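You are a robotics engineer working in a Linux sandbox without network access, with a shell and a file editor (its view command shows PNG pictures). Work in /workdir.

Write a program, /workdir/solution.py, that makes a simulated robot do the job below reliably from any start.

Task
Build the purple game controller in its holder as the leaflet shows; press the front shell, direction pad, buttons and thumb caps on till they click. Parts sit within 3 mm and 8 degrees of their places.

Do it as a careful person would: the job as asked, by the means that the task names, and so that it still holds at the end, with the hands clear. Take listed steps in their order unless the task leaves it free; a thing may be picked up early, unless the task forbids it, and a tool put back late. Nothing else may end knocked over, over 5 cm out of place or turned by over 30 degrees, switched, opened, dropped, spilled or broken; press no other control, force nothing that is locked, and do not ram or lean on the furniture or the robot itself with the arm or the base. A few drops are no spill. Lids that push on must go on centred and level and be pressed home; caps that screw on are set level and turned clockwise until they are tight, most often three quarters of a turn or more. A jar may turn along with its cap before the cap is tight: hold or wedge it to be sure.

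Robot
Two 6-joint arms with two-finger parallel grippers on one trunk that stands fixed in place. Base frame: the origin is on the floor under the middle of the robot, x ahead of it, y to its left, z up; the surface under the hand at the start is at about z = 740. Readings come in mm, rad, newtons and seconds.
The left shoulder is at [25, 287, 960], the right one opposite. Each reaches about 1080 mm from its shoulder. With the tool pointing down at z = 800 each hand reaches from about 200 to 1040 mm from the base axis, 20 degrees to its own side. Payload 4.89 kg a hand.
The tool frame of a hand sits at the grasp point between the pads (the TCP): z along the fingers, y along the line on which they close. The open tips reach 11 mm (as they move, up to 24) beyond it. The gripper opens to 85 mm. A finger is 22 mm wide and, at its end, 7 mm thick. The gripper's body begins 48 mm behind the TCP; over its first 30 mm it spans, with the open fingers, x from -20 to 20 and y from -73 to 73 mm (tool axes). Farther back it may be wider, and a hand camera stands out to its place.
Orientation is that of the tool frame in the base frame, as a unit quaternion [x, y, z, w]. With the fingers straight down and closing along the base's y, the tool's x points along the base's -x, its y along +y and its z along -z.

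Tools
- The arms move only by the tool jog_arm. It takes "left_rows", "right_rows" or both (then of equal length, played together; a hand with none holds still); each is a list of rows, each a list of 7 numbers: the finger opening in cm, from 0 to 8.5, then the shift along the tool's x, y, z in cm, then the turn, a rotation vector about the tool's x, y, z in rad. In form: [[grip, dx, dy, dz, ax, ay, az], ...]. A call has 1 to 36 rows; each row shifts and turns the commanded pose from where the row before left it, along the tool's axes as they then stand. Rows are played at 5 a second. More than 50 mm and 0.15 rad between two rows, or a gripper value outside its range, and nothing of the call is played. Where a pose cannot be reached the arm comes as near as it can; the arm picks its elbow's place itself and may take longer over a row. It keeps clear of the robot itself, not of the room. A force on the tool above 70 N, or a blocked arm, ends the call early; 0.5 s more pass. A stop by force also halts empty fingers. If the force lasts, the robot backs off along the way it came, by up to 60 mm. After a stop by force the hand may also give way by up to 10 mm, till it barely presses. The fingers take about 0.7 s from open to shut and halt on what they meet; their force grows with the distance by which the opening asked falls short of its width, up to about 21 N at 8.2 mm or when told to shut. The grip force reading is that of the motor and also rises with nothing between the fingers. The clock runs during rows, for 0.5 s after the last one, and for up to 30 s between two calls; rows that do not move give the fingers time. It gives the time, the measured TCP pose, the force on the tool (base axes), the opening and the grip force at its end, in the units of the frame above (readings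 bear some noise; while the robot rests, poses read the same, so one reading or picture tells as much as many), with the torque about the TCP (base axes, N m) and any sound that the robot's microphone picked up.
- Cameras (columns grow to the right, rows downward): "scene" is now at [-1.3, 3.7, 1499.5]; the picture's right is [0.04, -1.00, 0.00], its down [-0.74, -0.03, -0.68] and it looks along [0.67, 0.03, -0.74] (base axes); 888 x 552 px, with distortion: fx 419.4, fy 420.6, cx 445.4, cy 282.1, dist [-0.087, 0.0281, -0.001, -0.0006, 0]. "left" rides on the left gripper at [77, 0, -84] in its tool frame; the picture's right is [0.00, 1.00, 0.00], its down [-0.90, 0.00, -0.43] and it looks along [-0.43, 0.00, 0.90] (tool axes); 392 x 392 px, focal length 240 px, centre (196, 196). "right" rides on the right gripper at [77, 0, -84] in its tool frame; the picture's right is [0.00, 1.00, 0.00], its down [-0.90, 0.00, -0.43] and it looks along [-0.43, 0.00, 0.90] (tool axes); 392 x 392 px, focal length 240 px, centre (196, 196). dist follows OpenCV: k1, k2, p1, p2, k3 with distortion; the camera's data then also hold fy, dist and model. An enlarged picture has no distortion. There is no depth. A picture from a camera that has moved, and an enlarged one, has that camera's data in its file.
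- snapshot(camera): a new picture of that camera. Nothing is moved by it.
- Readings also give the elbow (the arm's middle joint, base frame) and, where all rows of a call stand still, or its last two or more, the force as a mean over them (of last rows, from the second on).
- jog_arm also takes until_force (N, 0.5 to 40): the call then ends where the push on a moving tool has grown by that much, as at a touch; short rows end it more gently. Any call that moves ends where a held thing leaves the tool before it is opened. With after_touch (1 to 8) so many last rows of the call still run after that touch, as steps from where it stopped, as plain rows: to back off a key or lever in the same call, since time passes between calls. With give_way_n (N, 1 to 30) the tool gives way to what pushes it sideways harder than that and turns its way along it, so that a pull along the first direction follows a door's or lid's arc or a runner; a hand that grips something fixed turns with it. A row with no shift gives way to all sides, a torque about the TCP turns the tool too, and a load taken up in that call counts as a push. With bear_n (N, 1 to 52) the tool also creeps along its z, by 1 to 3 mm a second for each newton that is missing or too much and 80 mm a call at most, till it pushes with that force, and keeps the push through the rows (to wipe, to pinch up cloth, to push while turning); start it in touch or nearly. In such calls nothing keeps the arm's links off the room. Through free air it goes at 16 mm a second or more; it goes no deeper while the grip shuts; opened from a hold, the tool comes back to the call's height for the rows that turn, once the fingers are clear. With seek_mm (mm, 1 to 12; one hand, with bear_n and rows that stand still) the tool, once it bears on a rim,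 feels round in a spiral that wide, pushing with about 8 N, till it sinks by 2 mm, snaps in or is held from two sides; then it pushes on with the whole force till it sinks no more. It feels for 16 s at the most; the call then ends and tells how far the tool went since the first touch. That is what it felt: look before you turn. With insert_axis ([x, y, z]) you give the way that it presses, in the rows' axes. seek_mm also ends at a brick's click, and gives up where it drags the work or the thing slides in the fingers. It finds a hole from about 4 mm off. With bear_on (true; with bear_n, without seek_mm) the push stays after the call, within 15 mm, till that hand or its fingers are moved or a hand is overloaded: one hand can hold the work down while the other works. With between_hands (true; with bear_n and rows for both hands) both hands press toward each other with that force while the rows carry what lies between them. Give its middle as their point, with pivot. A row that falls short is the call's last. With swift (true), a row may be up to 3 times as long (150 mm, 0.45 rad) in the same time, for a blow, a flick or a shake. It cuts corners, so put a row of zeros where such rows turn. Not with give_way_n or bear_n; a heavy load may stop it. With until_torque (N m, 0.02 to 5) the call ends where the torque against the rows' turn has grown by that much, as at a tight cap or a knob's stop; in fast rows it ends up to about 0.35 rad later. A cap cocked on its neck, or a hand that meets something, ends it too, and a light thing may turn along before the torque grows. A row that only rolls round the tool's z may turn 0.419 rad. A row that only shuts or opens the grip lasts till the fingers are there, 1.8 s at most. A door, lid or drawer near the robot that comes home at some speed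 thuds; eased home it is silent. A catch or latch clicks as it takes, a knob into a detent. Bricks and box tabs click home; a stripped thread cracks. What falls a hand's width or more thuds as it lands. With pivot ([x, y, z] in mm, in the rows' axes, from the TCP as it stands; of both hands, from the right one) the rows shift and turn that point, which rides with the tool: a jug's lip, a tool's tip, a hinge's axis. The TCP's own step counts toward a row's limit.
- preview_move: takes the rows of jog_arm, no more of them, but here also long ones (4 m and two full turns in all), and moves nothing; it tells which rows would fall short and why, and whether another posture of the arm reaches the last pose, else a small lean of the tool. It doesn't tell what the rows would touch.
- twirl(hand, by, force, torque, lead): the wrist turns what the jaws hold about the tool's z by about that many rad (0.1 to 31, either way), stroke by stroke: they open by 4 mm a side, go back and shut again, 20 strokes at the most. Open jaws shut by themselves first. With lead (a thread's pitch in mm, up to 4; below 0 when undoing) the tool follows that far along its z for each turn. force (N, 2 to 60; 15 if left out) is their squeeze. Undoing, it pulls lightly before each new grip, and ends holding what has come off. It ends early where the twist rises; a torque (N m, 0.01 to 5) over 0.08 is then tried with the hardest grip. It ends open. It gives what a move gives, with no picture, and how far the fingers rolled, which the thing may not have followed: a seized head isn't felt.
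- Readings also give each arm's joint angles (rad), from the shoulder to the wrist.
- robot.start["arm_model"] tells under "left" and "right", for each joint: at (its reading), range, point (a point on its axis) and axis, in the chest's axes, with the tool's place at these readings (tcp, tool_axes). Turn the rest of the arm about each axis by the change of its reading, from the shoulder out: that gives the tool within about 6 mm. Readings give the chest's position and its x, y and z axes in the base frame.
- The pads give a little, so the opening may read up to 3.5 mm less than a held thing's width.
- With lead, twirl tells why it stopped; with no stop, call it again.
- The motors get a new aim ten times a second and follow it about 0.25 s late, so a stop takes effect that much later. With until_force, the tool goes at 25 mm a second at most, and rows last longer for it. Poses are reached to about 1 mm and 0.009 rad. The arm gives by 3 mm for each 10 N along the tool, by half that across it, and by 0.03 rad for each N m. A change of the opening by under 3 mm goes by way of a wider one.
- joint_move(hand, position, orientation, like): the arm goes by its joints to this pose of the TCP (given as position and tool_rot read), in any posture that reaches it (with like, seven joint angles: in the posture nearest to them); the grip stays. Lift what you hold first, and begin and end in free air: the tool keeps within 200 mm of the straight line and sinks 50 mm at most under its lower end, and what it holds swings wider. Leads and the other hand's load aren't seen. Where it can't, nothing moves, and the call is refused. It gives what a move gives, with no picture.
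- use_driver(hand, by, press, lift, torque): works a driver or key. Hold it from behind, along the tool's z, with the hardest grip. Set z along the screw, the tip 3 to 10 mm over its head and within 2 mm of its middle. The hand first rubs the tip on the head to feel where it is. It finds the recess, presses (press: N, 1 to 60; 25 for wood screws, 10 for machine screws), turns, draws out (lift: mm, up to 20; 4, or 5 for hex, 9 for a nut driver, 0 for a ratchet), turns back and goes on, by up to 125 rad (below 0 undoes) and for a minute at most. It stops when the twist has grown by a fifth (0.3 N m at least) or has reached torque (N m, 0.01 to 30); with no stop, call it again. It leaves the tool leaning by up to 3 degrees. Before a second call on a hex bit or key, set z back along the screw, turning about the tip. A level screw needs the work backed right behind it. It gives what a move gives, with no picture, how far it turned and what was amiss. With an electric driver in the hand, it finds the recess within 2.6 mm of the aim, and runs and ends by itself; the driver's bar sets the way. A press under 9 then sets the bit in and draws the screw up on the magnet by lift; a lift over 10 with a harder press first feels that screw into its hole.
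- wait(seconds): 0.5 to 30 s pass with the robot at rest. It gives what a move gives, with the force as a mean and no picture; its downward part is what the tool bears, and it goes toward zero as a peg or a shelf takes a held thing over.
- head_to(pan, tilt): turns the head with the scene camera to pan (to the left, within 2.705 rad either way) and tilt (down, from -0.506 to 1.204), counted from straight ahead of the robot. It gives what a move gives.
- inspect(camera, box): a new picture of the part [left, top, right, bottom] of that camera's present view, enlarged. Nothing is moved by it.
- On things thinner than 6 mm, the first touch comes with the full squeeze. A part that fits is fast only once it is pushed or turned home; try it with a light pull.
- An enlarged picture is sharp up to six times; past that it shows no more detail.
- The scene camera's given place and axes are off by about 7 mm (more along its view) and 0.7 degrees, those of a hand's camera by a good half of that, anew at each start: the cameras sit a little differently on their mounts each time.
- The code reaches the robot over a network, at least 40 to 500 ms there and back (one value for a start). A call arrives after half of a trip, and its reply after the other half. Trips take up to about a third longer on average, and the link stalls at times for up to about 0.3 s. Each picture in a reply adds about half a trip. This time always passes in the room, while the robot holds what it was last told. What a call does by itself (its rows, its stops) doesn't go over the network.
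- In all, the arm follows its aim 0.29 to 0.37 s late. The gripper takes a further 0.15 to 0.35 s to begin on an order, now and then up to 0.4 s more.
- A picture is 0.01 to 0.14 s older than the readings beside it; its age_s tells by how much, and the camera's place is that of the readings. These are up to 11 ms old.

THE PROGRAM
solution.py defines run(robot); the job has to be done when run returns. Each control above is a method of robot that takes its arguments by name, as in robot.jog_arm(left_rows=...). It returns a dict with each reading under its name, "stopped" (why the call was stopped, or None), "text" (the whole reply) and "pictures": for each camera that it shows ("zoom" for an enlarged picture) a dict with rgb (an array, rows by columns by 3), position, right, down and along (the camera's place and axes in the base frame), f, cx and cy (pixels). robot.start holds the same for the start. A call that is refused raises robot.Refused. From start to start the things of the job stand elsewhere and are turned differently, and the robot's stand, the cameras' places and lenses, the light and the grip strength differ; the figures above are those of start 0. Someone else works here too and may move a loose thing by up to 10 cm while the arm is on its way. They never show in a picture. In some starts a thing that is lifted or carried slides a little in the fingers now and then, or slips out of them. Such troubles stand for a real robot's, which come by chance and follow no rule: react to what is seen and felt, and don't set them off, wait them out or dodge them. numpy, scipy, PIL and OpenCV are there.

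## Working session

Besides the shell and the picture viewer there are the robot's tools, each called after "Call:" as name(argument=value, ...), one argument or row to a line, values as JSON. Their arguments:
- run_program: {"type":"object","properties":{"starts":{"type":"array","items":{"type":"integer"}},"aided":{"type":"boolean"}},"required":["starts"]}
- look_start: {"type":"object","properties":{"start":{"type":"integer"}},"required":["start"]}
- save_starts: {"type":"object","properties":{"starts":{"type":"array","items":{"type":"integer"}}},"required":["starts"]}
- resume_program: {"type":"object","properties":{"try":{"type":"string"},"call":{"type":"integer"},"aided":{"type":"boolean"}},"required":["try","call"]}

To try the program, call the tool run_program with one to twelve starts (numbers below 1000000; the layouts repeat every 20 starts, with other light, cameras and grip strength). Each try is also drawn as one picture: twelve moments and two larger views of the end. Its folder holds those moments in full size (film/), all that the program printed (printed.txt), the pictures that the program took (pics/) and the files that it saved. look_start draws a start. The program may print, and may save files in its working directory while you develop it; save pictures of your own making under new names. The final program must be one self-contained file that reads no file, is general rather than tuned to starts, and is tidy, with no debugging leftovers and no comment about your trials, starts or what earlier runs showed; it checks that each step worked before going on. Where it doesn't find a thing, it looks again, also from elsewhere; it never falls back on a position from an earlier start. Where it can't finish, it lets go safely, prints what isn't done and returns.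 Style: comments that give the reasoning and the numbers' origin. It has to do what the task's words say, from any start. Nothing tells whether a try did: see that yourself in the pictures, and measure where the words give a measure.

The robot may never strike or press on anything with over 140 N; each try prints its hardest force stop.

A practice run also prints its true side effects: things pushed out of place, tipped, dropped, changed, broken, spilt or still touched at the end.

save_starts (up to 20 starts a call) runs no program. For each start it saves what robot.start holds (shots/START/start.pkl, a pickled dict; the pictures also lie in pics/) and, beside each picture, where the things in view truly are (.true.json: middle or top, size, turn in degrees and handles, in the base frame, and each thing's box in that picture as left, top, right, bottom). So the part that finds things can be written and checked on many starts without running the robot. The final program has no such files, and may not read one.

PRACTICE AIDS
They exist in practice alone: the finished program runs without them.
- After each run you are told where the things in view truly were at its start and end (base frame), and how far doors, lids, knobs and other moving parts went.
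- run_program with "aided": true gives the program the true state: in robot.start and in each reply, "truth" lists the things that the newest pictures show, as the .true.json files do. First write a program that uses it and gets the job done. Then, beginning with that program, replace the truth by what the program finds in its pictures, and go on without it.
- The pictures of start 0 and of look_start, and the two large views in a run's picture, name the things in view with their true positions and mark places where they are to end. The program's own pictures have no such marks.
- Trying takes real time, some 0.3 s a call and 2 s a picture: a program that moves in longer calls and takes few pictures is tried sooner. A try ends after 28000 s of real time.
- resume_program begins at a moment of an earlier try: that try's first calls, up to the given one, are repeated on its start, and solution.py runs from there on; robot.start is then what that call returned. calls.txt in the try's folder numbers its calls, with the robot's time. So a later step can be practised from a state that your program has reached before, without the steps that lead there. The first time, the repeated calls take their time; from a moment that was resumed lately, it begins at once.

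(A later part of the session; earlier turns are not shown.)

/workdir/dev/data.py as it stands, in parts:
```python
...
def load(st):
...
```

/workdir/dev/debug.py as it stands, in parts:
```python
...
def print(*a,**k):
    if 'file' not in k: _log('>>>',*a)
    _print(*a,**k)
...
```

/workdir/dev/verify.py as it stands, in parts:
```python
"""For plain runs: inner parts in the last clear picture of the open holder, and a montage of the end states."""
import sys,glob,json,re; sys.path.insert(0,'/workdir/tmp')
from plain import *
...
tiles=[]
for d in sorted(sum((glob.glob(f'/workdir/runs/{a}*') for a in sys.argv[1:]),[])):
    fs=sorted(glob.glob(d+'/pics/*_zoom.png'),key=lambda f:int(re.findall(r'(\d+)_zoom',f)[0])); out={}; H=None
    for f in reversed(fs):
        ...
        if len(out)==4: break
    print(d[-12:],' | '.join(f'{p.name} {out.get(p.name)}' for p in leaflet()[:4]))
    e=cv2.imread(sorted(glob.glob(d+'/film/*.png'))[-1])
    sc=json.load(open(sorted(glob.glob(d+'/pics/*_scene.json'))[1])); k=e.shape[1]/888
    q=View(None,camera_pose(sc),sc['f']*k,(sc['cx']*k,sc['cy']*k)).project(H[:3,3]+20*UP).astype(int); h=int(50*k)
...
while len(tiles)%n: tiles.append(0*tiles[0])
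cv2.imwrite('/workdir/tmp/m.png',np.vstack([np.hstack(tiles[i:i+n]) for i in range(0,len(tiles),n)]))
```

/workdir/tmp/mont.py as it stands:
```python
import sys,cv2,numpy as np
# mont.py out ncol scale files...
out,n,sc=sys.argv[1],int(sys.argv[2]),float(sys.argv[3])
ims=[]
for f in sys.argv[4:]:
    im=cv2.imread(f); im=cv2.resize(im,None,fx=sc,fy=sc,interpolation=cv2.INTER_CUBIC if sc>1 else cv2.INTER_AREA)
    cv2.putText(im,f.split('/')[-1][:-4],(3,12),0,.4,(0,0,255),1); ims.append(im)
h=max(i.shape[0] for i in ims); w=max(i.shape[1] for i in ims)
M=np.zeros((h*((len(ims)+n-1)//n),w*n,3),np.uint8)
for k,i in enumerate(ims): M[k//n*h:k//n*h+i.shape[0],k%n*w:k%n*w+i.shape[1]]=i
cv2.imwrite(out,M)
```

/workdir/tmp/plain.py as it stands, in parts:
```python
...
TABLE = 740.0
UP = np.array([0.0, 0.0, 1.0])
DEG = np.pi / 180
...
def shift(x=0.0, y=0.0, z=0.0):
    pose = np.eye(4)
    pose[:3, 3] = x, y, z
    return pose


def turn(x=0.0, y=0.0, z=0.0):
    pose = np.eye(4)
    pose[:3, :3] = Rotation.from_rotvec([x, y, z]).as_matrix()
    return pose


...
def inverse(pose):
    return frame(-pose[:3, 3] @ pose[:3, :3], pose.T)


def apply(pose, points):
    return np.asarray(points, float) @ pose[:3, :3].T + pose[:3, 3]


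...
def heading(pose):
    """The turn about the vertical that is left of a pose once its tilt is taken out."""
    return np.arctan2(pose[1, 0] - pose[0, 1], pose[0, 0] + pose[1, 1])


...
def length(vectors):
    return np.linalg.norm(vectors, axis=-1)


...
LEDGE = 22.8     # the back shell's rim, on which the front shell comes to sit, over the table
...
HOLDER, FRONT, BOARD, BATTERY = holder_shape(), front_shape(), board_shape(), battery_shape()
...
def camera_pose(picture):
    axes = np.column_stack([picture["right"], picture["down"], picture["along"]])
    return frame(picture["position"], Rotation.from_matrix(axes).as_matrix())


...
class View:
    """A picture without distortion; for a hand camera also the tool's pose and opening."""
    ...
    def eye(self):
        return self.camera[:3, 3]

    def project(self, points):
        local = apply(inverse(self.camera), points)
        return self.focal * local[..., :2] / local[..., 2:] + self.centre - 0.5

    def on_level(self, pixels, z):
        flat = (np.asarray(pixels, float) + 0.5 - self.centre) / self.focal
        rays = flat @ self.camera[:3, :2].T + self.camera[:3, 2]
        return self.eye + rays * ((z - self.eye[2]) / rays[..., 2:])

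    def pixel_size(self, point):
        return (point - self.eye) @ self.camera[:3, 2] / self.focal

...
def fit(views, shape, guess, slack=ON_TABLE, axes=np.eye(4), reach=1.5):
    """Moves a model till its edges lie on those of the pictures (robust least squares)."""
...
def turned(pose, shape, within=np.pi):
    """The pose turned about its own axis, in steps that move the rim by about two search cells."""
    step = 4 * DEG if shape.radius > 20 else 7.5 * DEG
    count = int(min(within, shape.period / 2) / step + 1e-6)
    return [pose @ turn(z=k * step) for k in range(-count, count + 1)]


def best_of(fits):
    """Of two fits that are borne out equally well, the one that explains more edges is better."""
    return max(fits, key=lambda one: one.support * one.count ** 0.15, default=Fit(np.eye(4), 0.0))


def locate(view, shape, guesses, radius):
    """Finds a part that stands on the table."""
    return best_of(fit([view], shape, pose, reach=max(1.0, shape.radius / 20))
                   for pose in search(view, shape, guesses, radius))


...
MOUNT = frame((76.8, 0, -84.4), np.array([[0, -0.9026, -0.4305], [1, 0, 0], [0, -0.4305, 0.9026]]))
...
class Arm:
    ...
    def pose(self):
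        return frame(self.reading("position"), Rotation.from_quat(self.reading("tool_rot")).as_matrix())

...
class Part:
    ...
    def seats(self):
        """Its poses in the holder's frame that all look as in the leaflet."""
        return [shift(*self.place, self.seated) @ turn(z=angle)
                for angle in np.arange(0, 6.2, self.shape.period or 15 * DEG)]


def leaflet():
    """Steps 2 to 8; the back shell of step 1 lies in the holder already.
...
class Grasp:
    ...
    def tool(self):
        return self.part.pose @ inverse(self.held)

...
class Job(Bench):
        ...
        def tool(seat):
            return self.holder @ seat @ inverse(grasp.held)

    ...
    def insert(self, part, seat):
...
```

Call:
run_program(
  starts=[210,211,212,213,214,215,216,217,218,219],
)

```text
start 210: the program ran to its end; ended at 525 s after 348 calls; force stops 0; side effects: none; picture: runs/030_start210/film.png
truly, at the start (base frame, mm): rumble motor middle [481.0, 148.0, 752.0], turned -98.0 degrees; rumble motor middle [624.0, 194.0, 752.0], turned 74.0 degrees; battery pack middle [433.0, -105.0, 744.0], turned -61.0 degrees; stick board middle [533.0, -327.0, 750.0], turned -5.0 degrees; purple front shell middle [711.0, -244.0, 748.0], turned 131.0 degrees; white thumb cap middle [508.0, -18.0, 749.0], turned -99.0 degrees; white thumb cap middle [686.0, 164.0, 749.0], turned -73.0 degrees; direction pad middle [500.0, 52.0, 747.0], turned -55.0 degrees; orange face button middle [551.0, 129.0, 747.0], turned -58.0 degrees; teal face button middle [555.0, -87.0, 747.0], turned -92.0 degrees; pink face button middle [545.0, 77.0, 747.0], turned -114.0 degrees; yellow face button middle [530.0, -166.0, 747.0], turned -116.0 degrees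; white face button middle [602.0, 81.0, 747.0], turned -58.0 degrees; dust washer middle [581.0, 305.0, 761.0], turned -90.0 degrees; shaft cover middle [645.0, 305.0, 764.0], turned -90.0 degrees; peg stand middle [645.0, 305.0, 751.0], turned -90.0 degrees
truly, at the end (base frame, mm): rumble motor middle [617.0, 15.0, 762.0], turned -88.0 degrees; rumble motor middle [617.0, -115.0, 762.0], turned -89.0 degrees; stick board middle [664.0, -50.0, 769.0], turned -90.0 degrees; purple front shell middle [647.0, -50.0, 771.0], turned -90.0 degrees; white thumb cap middle [653.0, -73.0, 782.0], turned -131.0 degrees; white thumb cap middle [653.0, -27.0, 782.0], turned -74.0 degrees; direction pad middle [670.0, -1.0, 776.0], turned -90.0 degrees; orange face button middle [683.0, -99.0, 776.0], turned -57.0 degrees; teal face button middle [670.0, -111.0, 776.0], turned -94.0 degrees; pink face button middle [658.0, -99.0, 776.0], turned -105.0 degrees; yellow face button middle [670.0, -86.0, 776.0], turned -114.0 degrees; white face button middle [676.0, -50.0, 776.0], turned -105.0 degrees; arcade stick case middle [645.0, 490.0, 783.0], turned -90.0 degrees; dust washer middle [581.0, 305.0, 761.0], turned -90.0 degrees; shaft cover middle [645.0, 305.0, 764.0], turned -90.0 degrees; board rest middle [569.0, -250.0, 747.0], turned -90.0 degrees
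finding the holder: done
left motor: done
right motor: done
battery: done
board: done
front shell: done
direction pad: done
white button: done
yellow button: done
pink button: done
teal button: done
orange button: done
left thumb cap: done
right thumb cap: done
making sure that nothing has come off: done
taking the hands away: done

start 211: the program ran to its end; ended at 610 s after 384 calls; force stops 0; side effects: none; picture: runs/030_start211/film.png
truly, at the start (base frame, mm): rumble motor middle [394.0, 180.0, 752.0], turned -133.0 degrees; rumble motor middle [735.0, 199.0, 752.0], turned 124.0 degrees; battery pack middle [438.0, 37.0, 744.0], turned 27.0 degrees; stick board middle [523.0, 46.0, 758.0], turned 121.0 degrees; purple front shell middle [689.0, -215.0, 748.0], turned 75.0 degrees; white thumb cap middle [723.0, 145.0, 749.0], turned -71.0 degrees; white thumb cap middle [662.0, 247.0, 749.0], turned 65.0 degrees; direction pad middle [536.0, 146.0, 747.0], turned -102.0 degrees; orange face button middle [539.0, 209.0, 747.0], turned 39.0 degrees; teal face button middle [524.0, -39.0, 747.0], turned -85.0 degrees; pink face button middle [652.0, 161.0, 747.0], turned -102.0 degrees; yellow face button middle [548.0, -116.0, 747.0], turned -86.0 degrees; dust washer middle [581.0, 355.0, 761.0], turned -90.0 degrees; board rest middle [569.0, -200.0, 747.0], turned -90.0 degrees; shaft cover middle [645.0, 355.0, 764.0], turned -90.0 degrees; peg stand middle [645.0, 355.0, 751.0], turned -90.0 degrees
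truly, at the end (base frame, mm): rumble motor middle [617.0, 65.0, 762.0], turned -93.0 degrees; rumble motor middle [617.0, -64.0, 762.0], turned -89.0 degrees; stick board middle [664.0, 0.0, 769.0], turned -90.0 degrees; purple front shell middle [647.0, 0.0, 771.0], turned -90.0 degrees; white thumb cap middle [653.0, -23.0, 782.0], turned -72.0 degrees; white thumb cap middle [653.0, 23.0, 782.0], turned 66.0 degrees; direction pad middle [670.0, 49.0, 776.0], turned -90.0 degrees; orange face button middle [683.0, -49.0, 776.0], turned 46.0 degrees; teal face button middle [670.0, -61.0, 776.0], turned -81.0 degrees; pink face button middle [658.0, -49.0, 776.0], turned -104.0 degrees; yellow face button middle [670.0, -36.0, 776.0], turned -52.0 degrees; white face button middle [676.0, 0.0, 776.0], turned -135.0 degrees; arcade stick case middle [645.0, 540.0, 783.0], turned -90.0 degrees; dust washer middle [581.0, 355.0, 761.0], turned -90.0 degrees; shaft cover middle [645.0, 355.0, 764.0], turned -90.0 degrees; peg stand middle [645.0, 355.0, 751.0], turned -90.0 degrees
finding the holder: done
left motor: done
right motor: done
battery: done
board: done
front shell: done
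direction pad: done
white button: done
yellow button: done
pink button: done
teal button: done
orange button: done
left thumb cap: done
right thumb cap: done
making sure that nothing has come off: done
taking the hands away: done

start 212: the program ran to its end; ended at 503 s after 355 calls; force stops 0; side effects: none; picture: runs/030_start212/film.png
truly, at the start (base frame, mm): rumble motor middle [769.0, -95.0, 752.0], turned -119.0 degrees; rumble motor middle [486.0, 143.0, 752.0], turned -135.0 degrees; battery pack middle [770.0, 90.0, 744.0], turned -169.0 degrees; stick board middle [448.0, -75.0, 750.0], turned -17.0 degrees; purple front shell middle [690.0, -206.0, 748.0], turned 177.0 degrees; white thumb cap middle [625.0, 154.0, 749.0], turned -80.0 degrees; white thumb cap middle [707.0, 137.0, 749.0], turned 114.0 degrees; direction pad middle [546.0, 120.0, 747.0], turned -107.0 degrees; orange face button middle [439.0, 147.0, 747.0], turned 136.0 degrees; teal face button middle [497.0, -4.0, 747.0], turned -107.0 degrees; pink face button middle [538.0, -31.0, 747.0], turned 176.0 degrees; yellow face button middle [538.0, -134.0, 747.0], turned -96.0 degrees; white face button middle [552.0, 6.0, 747.0], turned -88.0 degrees; shaft cover middle [645.0, 355.0, 764.0], turned -90.0 degrees; ball top middle [709.0, 355.0, 764.0], turned -90.0 degrees; dust washer middle [581.0, 355.0, 761.0], turned -90.0 degrees
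truly, at the end (base frame, mm): rumble motor middle [617.0, -65.0, 762.0], turned -90.0 degrees; rumble motor middle [618.0, 65.0, 762.0], turned -89.0 degrees; battery pack middle [665.0, 1.0, 752.0], turned -90.0 degrees; stick board middle [665.0, 0.0, 769.0], turned -90.0 degrees; purple front shell middle [647.0, 1.0, 771.0], turned -90.0 degrees; white thumb cap middle [654.0, 23.0, 782.0], turned -78.0 degrees; white thumb cap middle [654.0, -23.0, 782.0], turned 113.0 degrees; direction pad middle [671.0, 50.0, 776.0], turned -90.0 degrees; orange face button middle [683.0, -48.0, 776.0], turned 136.0 degrees; teal face button middle [671.0, -61.0, 776.0], turned -104.0 degrees; pink face button middle [658.0, -48.0, 776.0], turned 174.0 degrees; yellow face button middle [671.0, -36.0, 776.0], turned -74.0 degrees; white face button middle [677.0, 1.0, 776.0], turned -117.0 degrees; arcade stick case middle [645.0, 540.0, 783.0], turned -90.0 degrees; dust washer middle [581.0, 355.0, 761.0], turned -90.0 degrees; shaft cover middle [645.0, 355.0, 764.0], turned -90.0 degrees
finding the holder: done
left motor: done
right motor: done
battery: done
board: done
front shell: done
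direction pad: done
white button: done
yellow button: done
pink button: done
teal button: done
orange button: done
left thumb cap: done
right thumb cap: done
making sure that nothing has come off: done
taking the hands away: done

start 213: the program ran to its end; ended at 610 s after 401 calls; force stops 0; side effects: none; picture: runs/030_start213/film.png
truly, at the start (base frame, mm): rumble motor middle [605.0, 301.0, 752.0], turned 1.0 degrees; rumble motor middle [521.0, 106.0, 752.0], turned 131.0 degrees; battery pack middle [528.0, -33.0, 744.0], turned 124.0 degrees; stick board middle [525.0, -34.0, 759.0], turned 180.0 degrees; purple front shell middle [745.0, -124.0, 748.0], turned -170.0 degrees; white thumb cap middle [693.0, 188.0, 749.0], turned -111.0 degrees; white thumb cap middle [746.0, 276.0, 749.0], turned -62.0 degrees; direction pad middle [581.0, 197.0, 747.0], turned 107.0 degrees; orange face button middle [528.0, 236.0, 747.0], turned -108.0 degrees; teal face button middle [554.0, 61.0, 747.0], turned 14.0 degrees; pink face button middle [654.0, 172.0, 747.0], turned 123.0 degrees; yellow face button middle [632.0, -80.0, 747.0], turned -85.0 degrees; white face button middle [587.0, 74.0, 747.0], turned -65.0 degrees; dust washer middle [631.0, 405.0, 761.0], turned -90.0 degrees; shaft cover middle [695.0, 405.0, 764.0], turned -90.0 degrees; peg stand middle [695.0, 405.0, 751.0], turned -90.0 degrees
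truly, at the end (base frame, mm): rumble motor middle [668.0, -14.0, 762.0], turned -88.0 degrees; rumble motor middle [667.0, 116.0, 762.0], turned -89.0 degrees; stick board middle [714.0, 51.0, 769.0], turned -90.0 degrees; purple front shell middle [697.0, 51.0, 771.0], turned -89.0 degrees; white thumb cap middle [703.0, 74.0, 782.0], turned -108.0 degrees; white thumb cap middle [703.0, 28.0, 782.0], turned -62.0 degrees; direction pad middle [720.0, 100.0, 776.0], turned 91.0 degrees; orange face button middle [733.0, 2.0, 776.0], turned -105.0 degrees; teal face button middle [721.0, -10.0, 776.0], turned 16.0 degrees; pink face button middle [708.0, 2.0, 776.0], turned 75.0 degrees; yellow face button middle [721.0, 15.0, 776.0], turned -166.0 degrees; white face button middle [726.0, 51.0, 776.0], turned -99.0 degrees; dust washer middle [631.0, 405.0, 761.0], turned -90.0 degrees; arcade stick case middle [695.0, 590.0, 783.0], turned -90.0 degrees; shaft cover middle [695.0, 405.0, 764.0], turned -90.0 degrees; peg stand middle [695.0, 405.0, 751.0], turned -90.0 degrees
finding the holder: done
left motor: done
right motor: done
battery: done
board: done
front shell: done
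direction pad: done
white button: done
yellow button: done
pink button: done
teal button: done
orange button: done
left thumb cap: done
right thumb cap: done
making sure that nothing has come off: done
taking the hands away: done

start 214: the program ran to its end; ended at 620 s after 347 calls; force stops 0; side effects: none; picture: runs/030_start214/film.png
truly, at the start (base frame, mm): rumble motor middle [598.0, -198.0, 752.0], turned -112.0 degrees; rumble motor middle [554.0, 227.0, 752.0], turned 85.0 degrees; battery pack middle [838.0, 175.0, 744.0], turned -22.0 degrees; stick board middle [413.0, -212.0, 759.0], turned -11.0 degrees; purple front shell middle [682.0, -290.0, 748.0], turned -88.0 degrees; white thumb cap middle [756.0, -32.0, 749.0], turned -86.0 degrees; white thumb cap middle [699.0, 84.0, 749.0], turned -98.0 degrees; direction pad middle [482.0, -3.0, 747.0], turned 116.0 degrees; orange face button middle [689.0, 190.0, 747.0], turned -45.0 degrees; teal face button middle [543.0, -103.0, 747.0], turned -62.0 degrees; pink face button middle [578.0, 87.0, 747.0], turned -69.0 degrees; yellow face button middle [532.0, -186.0, 747.0], turned -86.0 degrees; white face button middle [540.0, -49.0, 747.0], turned -93.0 degrees; dust washer middle [581.0, 305.0, 761.0], turned -90.0 degrees; shaft cover middle [645.0, 305.0, 764.0], turned -90.0 degrees; peg stand middle [645.0, 305.0, 751.0], turned -90.0 degrees
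truly, at the end (base frame, mm): rumble motor middle [616.0, -115.0, 762.0], turned -92.0 degrees; battery pack middle [664.0, -50.0, 752.0], turned -90.0 degrees; stick board middle [664.0, -50.0, 769.0], turned -91.0 degrees; purple front shell middle [646.0, -50.0, 771.0], turned -90.0 degrees; white thumb cap middle [652.0, -73.0, 782.0], turned -85.0 degrees; white thumb cap middle [653.0, -27.0, 782.0], turned -160.0 degrees; direction pad middle [670.0, -1.0, 776.0], turned 90.0 degrees; orange face button middle [682.0, -99.0, 776.0], turned -46.0 degrees; teal face button middle [669.0, -111.0, 776.0], turned 27.0 degrees; pink face button middle [657.0, -99.0, 776.0], turned -76.0 degrees; yellow face button middle [670.0, -86.0, 776.0], turned 7.0 degrees; white face button middle [676.0, -50.0, 776.0], turned -94.0 degrees; arcade stick case middle [645.0, 490.0, 783.0], turned -90.0 degrees; dust washer middle [581.0, 305.0, 761.0], turned -90.0 degrees; shaft cover middle [645.0, 305.0, 764.0], turned -90.0 degrees; peg stand middle [645.0, 305.0, 751.0], turned -90.0 degrees
finding the holder: done
left motor: done
right motor: done
battery: done
board: done
front shell: done
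direction pad: done
white button: done
yellow button: done
pink button: done
teal button: done
orange button: done
left thumb cap: done
right thumb cap: done
making sure that nothing has come off: done
taking the hands away: done

start 215: the program ran to its end; ended at 641 s after 361 calls; force stops 0; side effects: none; picture: runs/030_start215/film.png
truly, at the start (base frame, mm): rumble motor middle [714.0, 135.0, 752.0], turned 142.0 degrees; rumble motor middle [744.0, -2.0, 752.0], turned -113.0 degrees; battery pack middle [483.0, -152.0, 744.0], turned -180.0 degrees; stick board middle [622.0, -381.0, 750.0], turned 96.0 degrees; purple front shell middle [737.0, -299.0, 748.0], turned -92.0 degrees; white thumb cap middle [594.0, 33.0, 749.0], turned -70.0 degrees; white thumb cap middle [552.0, 43.0, 749.0], turned -137.0 degrees; direction pad middle [480.0, -41.0, 747.0], turned -63.0 degrees; orange face button middle [652.0, 97.0, 747.0], turned -124.0 degrees; teal face button middle [653.0, -278.0, 747.0], turned 67.0 degrees; pink face button middle [539.0, -6.0, 747.0], turned -104.0 degrees; yellow face button middle [501.0, -238.0, 747.0], turned -62.0 degrees; white face button middle [536.0, -122.0, 747.0], turned -28.0 degrees; ball top middle [709.0, 255.0, 764.0], turned -90.0 degrees; shaft cover middle [645.0, 255.0, 764.0], turned -90.0 degrees; peg stand middle [645.0, 255.0, 751.0], turned -90.0 degrees
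truly, at the end (base frame, mm): rumble motor middle [618.0, -165.0, 762.0], turned -86.0 degrees; rumble motor middle [617.0, -35.0, 762.0], turned -93.0 degrees; stick board middle [665.0, -99.0, 769.0], turned -90.0 degrees; purple front shell middle [647.0, -99.0, 771.0], turned -90.0 degrees; white thumb cap middle [654.0, -122.0, 782.0], turned -22.0 degrees; white thumb cap middle [653.0, -76.0, 782.0], turned -136.0 degrees; direction pad middle [671.0, -50.0, 776.0], turned -90.0 degrees; orange face button middle [683.0, -148.0, 776.0], turned -127.0 degrees; teal face button middle [671.0, -161.0, 776.0], turned 13.0 degrees; pink face button middle [658.0, -148.0, 776.0], turned -104.0 degrees; yellow face button middle [671.0, -136.0, 776.0], turned -124.0 degrees; white face button middle [677.0, -99.0, 776.0], turned -26.0 degrees; arcade stick case middle [645.0, 440.0, 783.0], turned -90.0 degrees; board rest middle [569.0, -300.0, 747.0], turned -90.0 degrees; dust washer middle [581.0, 255.0, 761.0], turned -90.0 degrees; shaft cover middle [645.0, 255.0, 764.0], turned -90.0 degrees
finding the holder: done
left motor: done
right motor: done
battery: done
board: done
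front shell: done
direction pad: done
white button: done
yellow button: done
pink button: done
teal button: done
orange button: done
left thumb cap: done
right thumb cap: done
making sure that nothing has come off: done
taking the hands away: done

start 216: the program ran to its end; ended at 691 s after 355 calls; force stops 0; side effects: none; picture: runs/030_start216/film.png
truly, at the start (base frame, mm): rumble motor middle [881.0, 246.0, 752.0], turned 54.0 degrees; rumble motor middle [602.0, 191.0, 752.0], turned 85.0 degrees; battery pack middle [533.0, -68.0, 744.0], turned 67.0 degrees; stick board middle [571.0, 77.0, 750.0], turned -77.0 degrees; purple front shell middle [810.0, -220.0, 748.0], turned 155.0 degrees; white thumb cap middle [656.0, 138.0, 749.0], turned -64.0 degrees; white thumb cap middle [708.0, 197.0, 749.0], turned -149.0 degrees; direction pad middle [768.0, 137.0, 747.0], turned -104.0 degrees; orange face button middle [750.0, 225.0, 747.0], turned -80.0 degrees; teal face button middle [621.0, -45.0, 747.0], turned -66.0 degrees; pink face button middle [605.0, 96.0, 747.0], turned -66.0 degrees; yellow face button middle [630.0, -85.0, 747.0], turned -86.0 degrees; white face button middle [656.0, 41.0, 747.0], turned 175.0 degrees; dust washer middle [681.0, 355.0, 761.0], turned -90.0 degrees; board rest middle [669.0, -200.0, 747.0], turned -90.0 degrees; shaft cover middle [745.0, 355.0, 764.0], turned -90.0 degrees
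truly, at the end (base frame, mm): rumble motor middle [718.0, 65.0, 762.0], turned -90.0 degrees; rumble motor middle [718.0, -66.0, 762.0], turned -91.0 degrees; stick board middle [765.0, -1.0, 769.0], turned -90.0 degrees; purple front shell middle [747.0, 0.0, 771.0], turned -90.0 degrees; white thumb cap middle [753.0, -24.0, 782.0], turned -65.0 degrees; white thumb cap middle [753.0, 22.0, 782.0], turned -149.0 degrees; direction pad middle [771.0, 49.0, 776.0], turned -180.0 degrees; orange face button middle [783.0, -49.0, 776.0], turned -99.0 degrees; teal face button middle [771.0, -62.0, 776.0], turned -71.0 degrees; pink face button middle [758.0, -49.0, 776.0], turned -70.0 degrees; yellow face button middle [771.0, -37.0, 776.0], turned -23.0 degrees; white face button middle [777.0, 0.0, 776.0], turned 171.0 degrees; dust washer middle [681.0, 355.0, 761.0], turned -90.0 degrees; arcade stick case middle [745.0, 540.0, 783.0], turned -90.0 degrees; shaft cover middle [745.0, 355.0, 764.0], turned -90.0 degrees
finding the holder: done
left motor: done
right motor: done
battery: done
board: done
front shell: done
direction pad: done
white button: done
yellow button: done
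pink button: done
teal button: done
orange button: done
left thumb cap: done
right thumb cap: done
making sure that nothing has come off: done
taking the hands away: done

start 217: the program ran to its end; ended at 591 s after 398 calls; force stops 0; side effects: none; picture: runs/030_start217/film.png
truly, at the start (base frame, mm): rumble motor middle [824.0, 134.0, 752.0], turned -26.0 degrees; rumble motor middle [559.0, 70.0, 752.0], turned 68.0 degrees; battery pack middle [905.0, 93.0, 744.0], turned 164.0 degrees; stick board middle [639.0, -214.0, 750.0], turned 129.0 degrees; purple front shell middle [877.0, -198.0, 748.0], turned -90.0 degrees; white thumb cap middle [782.0, 137.0, 749.0], turned -81.0 degrees; white thumb cap middle [865.0, 180.0, 749.0], turned -67.0 degrees; direction pad middle [692.0, 132.0, 747.0], turned -95.0 degrees; orange face button middle [630.0, 80.0, 747.0], turned -99.0 degrees; teal face button middle [703.0, -28.0, 747.0], turned 114.0 degrees; pink face button middle [706.0, 61.0, 747.0], turned -67.0 degrees; yellow face button middle [628.0, -17.0, 747.0], turned -112.0 degrees; white face button middle [683.0, -68.0, 747.0], turned -22.0 degrees; dust washer middle [731.0, 355.0, 761.0], turned -90.0 degrees; shaft cover middle [795.0, 355.0, 764.0], turned -90.0 degrees; board rest middle [719.0, -200.0, 747.0], turned -90.0 degrees
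truly, at the end (base frame, mm): rumble motor middle [766.0, 65.0, 762.0], turned -88.0 degrees; rumble motor middle [767.0, -65.0, 762.0], turned -88.0 degrees; battery pack middle [814.0, 0.0, 752.0], turned -90.0 degrees; stick board middle [814.0, 0.0, 769.0], turned -90.0 degrees; purple front shell middle [796.0, 0.0, 771.0], turned -90.0 degrees; white thumb cap middle [803.0, 23.0, 782.0], turned -79.0 degrees; white thumb cap middle [803.0, -23.0, 782.0], turned -69.0 degrees; direction pad middle [820.0, 49.0, 776.0], turned -90.0 degrees; orange face button middle [833.0, -49.0, 776.0], turned -106.0 degrees; teal face button middle [820.0, -61.0, 776.0], turned 107.0 degrees; pink face button middle [808.0, -49.0, 776.0], turned -73.0 degrees; yellow face button middle [820.0, -36.0, 776.0], turned -102.0 degrees; white face button middle [826.0, 0.0, 776.0], turned -73.0 degrees; dust washer middle [731.0, 355.0, 761.0], turned -90.0 degrees
finding the holder: done
left motor: done
right motor: done
battery: done
board: done
front shell: it does not sit in the fingers as it should
front shell: the arm stopped in row 6 (right hand): the held thing left the tool; the commanded pose is now the measured one
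front shell: done
direction pad: done
white button: done
yellow button: done
pink button: done
teal button: done
orange button: done
left thumb cap: done
right thumb cap: done
making sure that nothing has come off: done
taking the hands away: done

start 218: the program ran to its end; ended at 536 s after 357 calls; force stops 0; side effects: none; picture: runs/030_start218/film.png
truly, at the start (base frame, mm): rumble motor middle [892.0, 210.0, 752.0], turned 6.0 degrees; rumble motor middle [869.0, 330.0, 752.0], turned 156.0 degrees; battery pack middle [875.0, 36.0, 744.0], turned 4.0 degrees; stick board middle [682.0, -136.0, 764.0], turned -44.0 degrees; purple front shell middle [847.0, -114.0, 748.0], turned -93.0 degrees; white thumb cap middle [818.0, 245.0, 749.0], turned -80.0 degrees; white thumb cap middle [705.0, 278.0, 749.0], turned -61.0 degrees; direction pad middle [583.0, 120.0, 747.0], turned -123.0 degrees; orange face button middle [547.0, 187.0, 747.0], turned -88.0 degrees; teal face button middle [681.0, -31.0, 747.0], turned -91.0 degrees; pink face button middle [655.0, 163.0, 747.0], turned -109.0 degrees; yellow face button middle [605.0, 61.0, 747.0], turned -120.0 degrees; white face button middle [657.0, 199.0, 747.0], turned -116.0 degrees; shaft cover middle [745.0, 455.0, 764.0], turned -90.0 degrees; dust washer middle [681.0, 455.0, 761.0], turned -90.0 degrees; ball top middle [809.0, 455.0, 764.0], turned -90.0 degrees
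truly, at the end (base frame, mm): rumble motor middle [717.0, 165.0, 762.0], turned -90.0 degrees; rumble motor middle [717.0, 35.0, 762.0], turned -90.0 degrees; battery pack middle [764.0, 99.0, 752.0], turned -91.0 degrees; stick board middle [764.0, 99.0, 769.0], turned -90.0 degrees; purple front shell middle [747.0, 99.0, 771.0], turned -90.0 degrees; white thumb cap middle [753.0, 76.0, 782.0], turned -77.0 degrees; white thumb cap middle [753.0, 122.0, 782.0], turned -60.0 degrees; direction pad middle [770.0, 148.0, 776.0], turned 180.0 degrees; orange face button middle [783.0, 50.0, 776.0], turned -86.0 degrees; teal face button middle [771.0, 38.0, 776.0], turned -121.0 degrees; pink face button middle [758.0, 50.0, 776.0], turned -103.0 degrees; yellow face button middle [770.0, 63.0, 776.0], turned 165.0 degrees; white face button middle [776.0, 99.0, 776.0], turned -76.0 degrees; dust washer middle [681.0, 455.0, 761.0], turned -90.0 degrees; shaft cover middle [745.0, 455.0, 764.0], turned -90.0 degrees; seam brush middle [705.0, -710.0, 753.0], turned 0.0 degrees
finding the holder: done
left motor: done
right motor: done
battery: done
board: done
front shell: done
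direction pad: done
white button: done
yellow button: done
pink button: done
teal button: done
orange button: done
left thumb cap: done
right thumb cap: done
making sure that nothing has come off: done
taking the hands away: done

start 219: the program ran to its end; ended at 582 s after 365 calls; force stops 0; side effects: none; picture: runs/030_start219/film.png
truly, at the start (base frame, mm): rumble motor middle [636.0, -20.0, 752.0], turned -115.0 degrees; rumble motor middle [729.0, 340.0, 752.0], turned -12.0 degrees; battery pack middle [556.0, 349.0, 744.0], turned -87.0 degrees; stick board middle [523.0, 68.0, 750.0], turned 84.0 degrees; purple front shell middle [739.0, -146.0, 748.0], turned 112.0 degrees; white thumb cap middle [769.0, 269.0, 749.0], turned -93.0 degrees; white thumb cap middle [807.0, 227.0, 749.0], turned -59.0 degrees; direction pad middle [534.0, 214.0, 747.0], turned -98.0 degrees; orange face button middle [612.0, 293.0, 747.0], turned -97.0 degrees; teal face button middle [589.0, 35.0, 747.0], turned -117.0 degrees; pink face button middle [711.0, 228.0, 747.0], turned 116.0 degrees; yellow face button middle [559.0, -35.0, 747.0], turned 150.0 degrees; white face button middle [562.0, 171.0, 747.0], turned -109.0 degrees; board rest middle [619.0, -100.0, 747.0], turned -90.0 degrees; dust washer middle [631.0, 455.0, 761.0], turned -90.0 degrees; purple back shell middle [698.0, 100.0, 755.0], turned -90.0 degrees
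truly, at the end (base frame, mm): rumble motor middle [667.0, 165.0, 762.0], turned -91.0 degrees; rumble motor middle [667.0, 35.0, 762.0], turned -91.0 degrees; battery pack middle [715.0, 100.0, 752.0], turned -91.0 degrees; stick board middle [715.0, 100.0, 769.0], turned -90.0 degrees; purple front shell middle [697.0, 100.0, 771.0], turned -90.0 degrees; white thumb cap middle [704.0, 77.0, 782.0], turned -94.0 degrees; white thumb cap middle [703.0, 123.0, 782.0], turned -58.0 degrees; direction pad middle [720.0, 149.0, 776.0], turned -90.0 degrees; orange face button middle [733.0, 51.0, 776.0], turned -103.0 degrees; teal face button middle [721.0, 39.0, 776.0], turned -115.0 degrees; pink face button middle [708.0, 51.0, 776.0], turned 48.0 degrees; yellow face button middle [721.0, 64.0, 776.0], turned 150.0 degrees; white face button middle [727.0, 100.0, 776.0], turned -103.0 degrees; dust washer middle [631.0, 455.0, 761.0], turned -90.0 degrees; shaft cover middle [695.0, 455.0, 764.0], turned -90.0 degrees; peg stand middle [695.0, 455.0, 751.0], turned -90.0 degrees
finding the holder: done
left motor: done
right motor: done
battery: done
board: it does not sit in the fingers as it should
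board: done
front shell: done
direction pad: done
white button: done
yellow button: done
pink button: done
teal button: done
orange button: done
left thumb cap: done
right thumb cap: done
making sure that nothing has come off: done
taking the hands away: done
```

```bash
cd /workdir && md5sum solution.py runs/030_start219/solution.py
cat > dev/verify2.py <<'EOF'
"""Plain runs: recalibrate from the saved pictures, then measure each inner part in its last close picture."""
import sys,glob,json,re; sys.path.insert(0,'/workdir/tmp')
from plain import *
def view(f):
    j=json.load(open(f[:-4]+'.json')); rgb=cv2.imread(f)[:,:,::-1].copy()
    return View(rgb,camera_pose(j),j['f'],(j['cx'],j['cy']))
num=lambda f:int(re.findall(r'(\d+)_zoom',f)[0])
rows=[]
for d in sorted(sum((glob.glob(f'/workdir/runs/{a}*') for a in sys.argv[1:]),[])):
    fs=sorted(glob.glob(d+'/pics/*_zoom.png'),key=num); out={}; pics={}
    V={num(f):view(f) for f in fs}; hand=[n for n in V if V[n].eye[2]<1300]
    v=V[hand[3]]; c=v.on_level(np.array(v.rgb.shape[1::-1])/2,TABLE+LEDGE)
    H0=locate(v,HOLDER,turned(shift(*c[:2],TABLE)@turn(z=-np.pi/2),HOLDER,9*DEG),45).pose
    for n in hand:
        if n+1 not in V: continue
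        w,v=V[n],V[n+1]
        for p in leaflet()[:4]:
            mid=apply(H0@p.seats()[0],p.shape.middle); tool=v.camera@inverse(MOUNT)
            if length(tool[:2,3]-mid[:2])>26: continue
            if abs(v.pixel_size(mid)*v.rgb.shape[1]/(2*p.shape.radius+25)-1)>0.12: continue
            if length(v.project(mid)-np.array(v.rgb.shape[1::-1])/2)*v.pixel_size(mid)>14: continue
            w.tool=v.tool=tool; w.opening=v.opening=p.width+6
            s=locate(w,HOLDER,turned(H0,HOLDER,5*DEG),20)
            for r in (4,2,1): s=fit([w],HOLDER,s.pose,np.array([20,20,10,.008,.008,.1]),reach=r)
            g=s.pose@p.seats()[0]; m=locate(v,p.shape,turned(g,p.shape),4); o=inverse(g)@m.pose
            if m.support>0.55:
                out[p.name]=f'{length(o[:2,3]):.1f}mm {heading(o)/DEG:+.1f} ({s.support:.2f},{m.support:.2f})'; pics[p.name]=v.rgb
    print(d[-12:],' | '.join(f'{p.name} {out.get(p.name)}' for p in leaflet()[:4]),flush=True)
    e=cv2.imread(sorted(glob.glob(d+'/film/*.png'))[-1])
    sc=json.load(open(sorted(glob.glob(d+'/pics/*_scene.json'))[1])); k=e.shape[1]/888
    q=View(None,camera_pose(sc),sc['f']*k,(sc['cx']*k,sc['cy']*k)).project(H0[:3,3]+20*UP).astype(int); h=int(50*k)
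    t=cv2.resize(e[q[1]-h*2//3:q[1]+h*2//3,q[0]-h:q[0]+h],(180,120),interpolation=cv2.INTER_CUBIC)
    cv2.putText(t,d.split('start')[-1],(3,14),0,.5,(0,255,255)); rows.append(t)
n=6 if len(rows)%5 else 5
while len(rows)%n: rows.append(0*rows[0])
cv2.imwrite('/workdir/tmp/m.png',np.vstack([np.hstack(rows[i:i+n]) for i in range(0,len(rows),n)]))
EOF
python3 dev/verify2.py 029 030; python3 tmp/mont.py tmp/m2.png 2 0.7 runs/029_start205/pics/119_zoom.png runs/029_start205/pics/129_zoom.png
```

```text
b8e64d353032e31a7ecb7c6323370eb4  solution.py
b8e64d353032e31a7ecb7c6323370eb4  runs/030_start219/solution.py
029_start200 left motor 0.3mm +2.3 (0.95,0.74) | right motor 0.1mm -1.4 (0.91,0.83) | battery 0.6mm -0.1 (0.91,0.74) | board 0.2mm -0.2 (0.73,0.88)
029_start201 left motor 0.2mm +4.1 (0.95,0.83) | right motor 0.8mm +4.4 (0.93,0.81) | battery 0.4mm -0.5 (0.94,0.80) | board 0.4mm -0.2 (0.75,0.90)
029_start202 left motor 0.2mm -1.3 (0.94,0.84) | right motor 0.8mm +1.6 (0.88,0.79) | battery 0.1mm -0.0 (0.94,0.90) | board 0.4mm -0.1 (0.74,0.87)
029_start203 left motor 0.6mm +2.3 (0.94,0.86) | right motor 0.5mm +0.0 (0.91,0.80) | battery None | board None
029_start204 left motor 0.2mm -3.8 (0.93,0.76) | right motor 0.4mm -1.7 (0.91,0.82) | battery 0.6mm -0.1 (0.90,0.85) | board 0.2mm -0.1 (0.70,0.88)
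029_start205 left motor 0.4mm -0.4 (0.95,0.78) | right motor 0.4mm -3.2 (0.90,0.80) | battery 0.3mm +0.2 (0.93,0.87) | board 0.3mm -0.1 (0.73,0.89)
029_start206 left motor 0.3mm -0.6 (0.93,0.76) | right motor 0.2mm +0.7 (0.94,0.83) | battery 0.6mm -0.0 (0.93,0.80) | board 0.3mm +0.1 (0.73,0.88)
029_start207 left motor 0.4mm +1.6 (0.93,0.83) | right motor 0.4mm -0.9 (0.93,0.84) | battery 0.6mm -0.0 (0.92,0.78) | board 0.4mm -0.1 (0.70,0.87)
029_start208 left motor 0.7mm -2.1 (0.90,0.79) | right motor 0.2mm -0.1 (0.94,0.77) | battery 0.5mm +0.1 (0.88,0.77) | board 0.6mm -0.1 (0.72,0.91)
029_start209 left motor 0.2mm -2.2 (0.95,0.80) | right motor 0.4mm +1.9 (0.94,0.83) | battery 0.7mm +0.1 (0.94,0.78) | board None
030_start210 left motor 0.1mm +2.4 (0.96,0.76) | right motor 0.4mm +0.6 (0.95,0.81) | battery 0.1mm +0.0 (0.94,0.85) | board 0.0mm +0.1 (0.71,0.88)
030_start211 left motor 0.5mm -2.2 (0.93,0.80) | right motor 0.2mm +0.4 (0.92,0.81) | battery 0.3mm -0.0 (0.94,0.85) | board None
030_start212 left motor 0.1mm +1.0 (0.96,0.81) | right motor 0.4mm +0.3 (0.93,0.75) | battery 0.2mm -0.0 (0.92,0.80) | board 0.4mm -0.0 (0.74,0.88)
030_start213 left motor 0.2mm +0.5 (0.94,0.78) | right motor 0.3mm +1.3 (0.96,0.83) | battery 0.3mm -0.1 (0.92,0.84) | board None
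030_start214 left motor 0.3mm -0.4 (0.97,0.78) | right motor 0.4mm -1.1 (0.93,0.82) | battery 0.3mm -0.0 (0.91,0.86) | board 0.4mm -0.0 (0.73,0.90)
030_start215 left motor 0.4mm -2.3 (0.91,0.76) | right motor 0.4mm +3.1 (0.94,0.82) | battery 0.1mm -0.0 (0.89,0.82) | board 0.2mm -0.2 (0.70,0.88)
030_start216 left motor 0.7mm +0.5 (0.95,0.82) | right motor 0.6mm -1.2 (0.94,0.84) | battery 3.2mm -0.9 (0.43,0.56) | board None
030_start217 left motor 4.5mm -1.2 (0.52,0.62) | right motor 0.3mm +1.6 (0.93,0.85) | battery 0.5mm +0.0 (0.92,0.89) | board 0.3mm -0.3 (0.72,0.91)
030_start218 left motor 0.6mm +0.0 (0.94,0.84) | right motor 0.1mm +0.0 (0.90,0.76) | battery 0.1mm -0.3 (0.91,0.79) | board 0.4mm -0.1 (0.71,0.88)
030_start219 left motor 0.3mm -0.8 (0.95,0.80) | right motor 0.2mm -1.4 (0.95,0.81) | battery 0.2mm -0.6 (0.92,0.80) | board None
```

View /workdir/tmp/m.png

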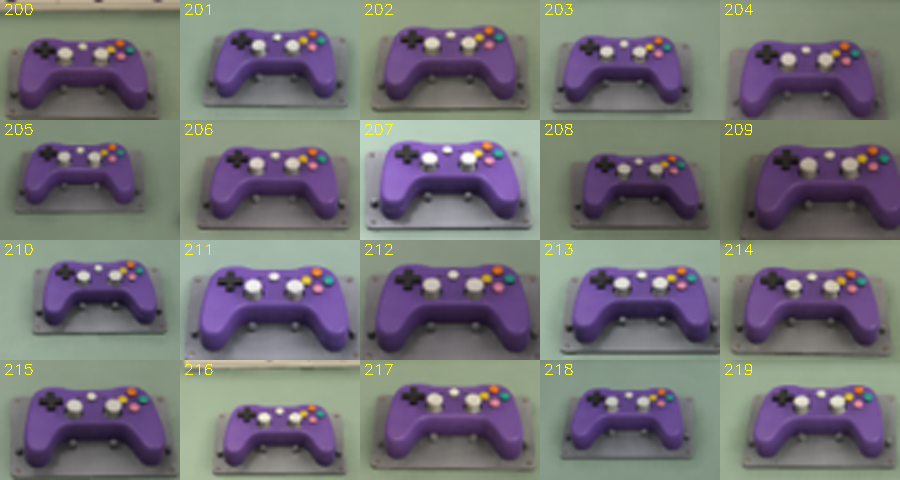

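View /workdir/tmp/m2.png

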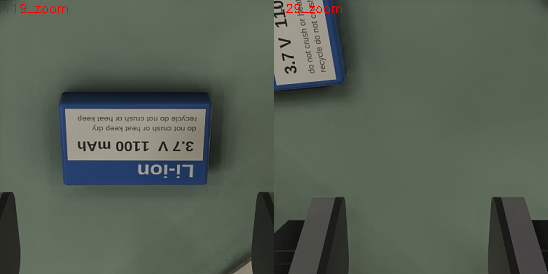

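```bash
cd /workdir && cat > tmp/bat.py <<'EOF'
import sys,glob,json,re; sys.path.insert(0,'/workdir/tmp')
from plain import *
num=lambda f:int(re.findall(r'(\d+)_zoom',f)[0]); show=[]
for d,H in (('030_start216',(746,0)),('029_start203',(646,49))):
    H0=shift(*H,TABLE)@turn(z=-np.pi/2); p=leaflet()[2]; best=None
    for f in sorted(glob.glob(f'/workdir/runs/{d}/pics/*_zoom.png'),key=num):
        if not 100<num(f)<135: continue
        j=json.load(open(f[:-4]+'.json')); v=View(cv2.imread(f)[:,:,::-1].copy(),camera_pose(j),j['f'],(j['cx'],j['cy']))
        if v.eye[2]>1200 or v.pixel_size(H0[:3,3])*v.rgb.shape[1]<175: continue
        v.tool,v.opening=v.camera@inverse(MOUNT),50
        s=best_of(fit([v],HOLDER,locate(v,HOLDER,turned(shift(z=z)@H0,HOLDER,5*DEG),20).pose,np.array([20,20,10,.008,.008,.1]),reach=2) for z in range(-9,10,3))
        g=s.pose@p.seats()[0]; m=locate(v,BATTERY,turned(g,BATTERY),4); o=inverse(g)@m.pose
        if m.support>0.55 and s.support>0.6: best=f; print(d,num(f),f'holder {s.support:.2f} battery {m.support:.2f} {length(o[:2,3]):.1f} mm {heading(o)/DEG:+.1f} deg')
    show.append(cv2.imread(best)[:392,:392])
cv2.imwrite('/workdir/tmp/m.png',np.hstack([cv2.resize(s,(330,330)) for s in show]))
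EOF
python3 tmp/bat.py; python3 - <<'EOF'
s=open('/workdir/dev/verify2.py').read()
s=s.replace("""            s=locate(w,HOLDER,turned(H0,HOLDER,5*DEG),20)
            for r in (4,2,1): s=fit([w],HOLDER,s.pose,np.array([20,20,10,.008,.008,.1]),reach=r)
""","""            s=best_of(fit([w],HOLDER,locate(w,HOLDER,turned(shift(z=z)@H0,HOLDER,5*DEG),20).pose,np.array([20,20,10,.008,.008,.1]),reach=2) for z in range(-9,10,3))
""")
open('/workdir/dev/verify2.py','w').write(s)
EOF
```

```text
030_start216 132 holder 0.93 battery 0.72 0.4 mm -0.3 deg
029_start203 127 holder 0.89 battery 0.75 0.6 mm +0.3 deg
```

View /workdir/tmp/m.png

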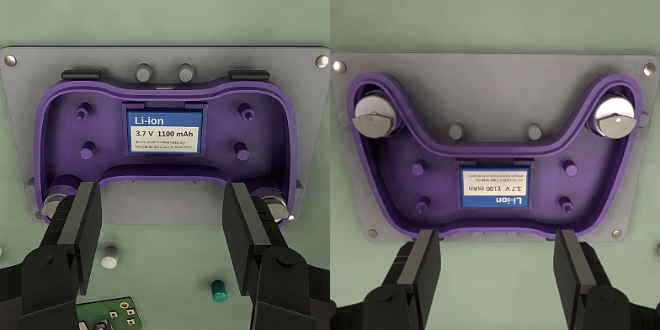

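```bash
cd /workdir && md5sum solution.py
```

```text
b8e64d353032e31a7ecb7c6323370eb4  solution.py
```

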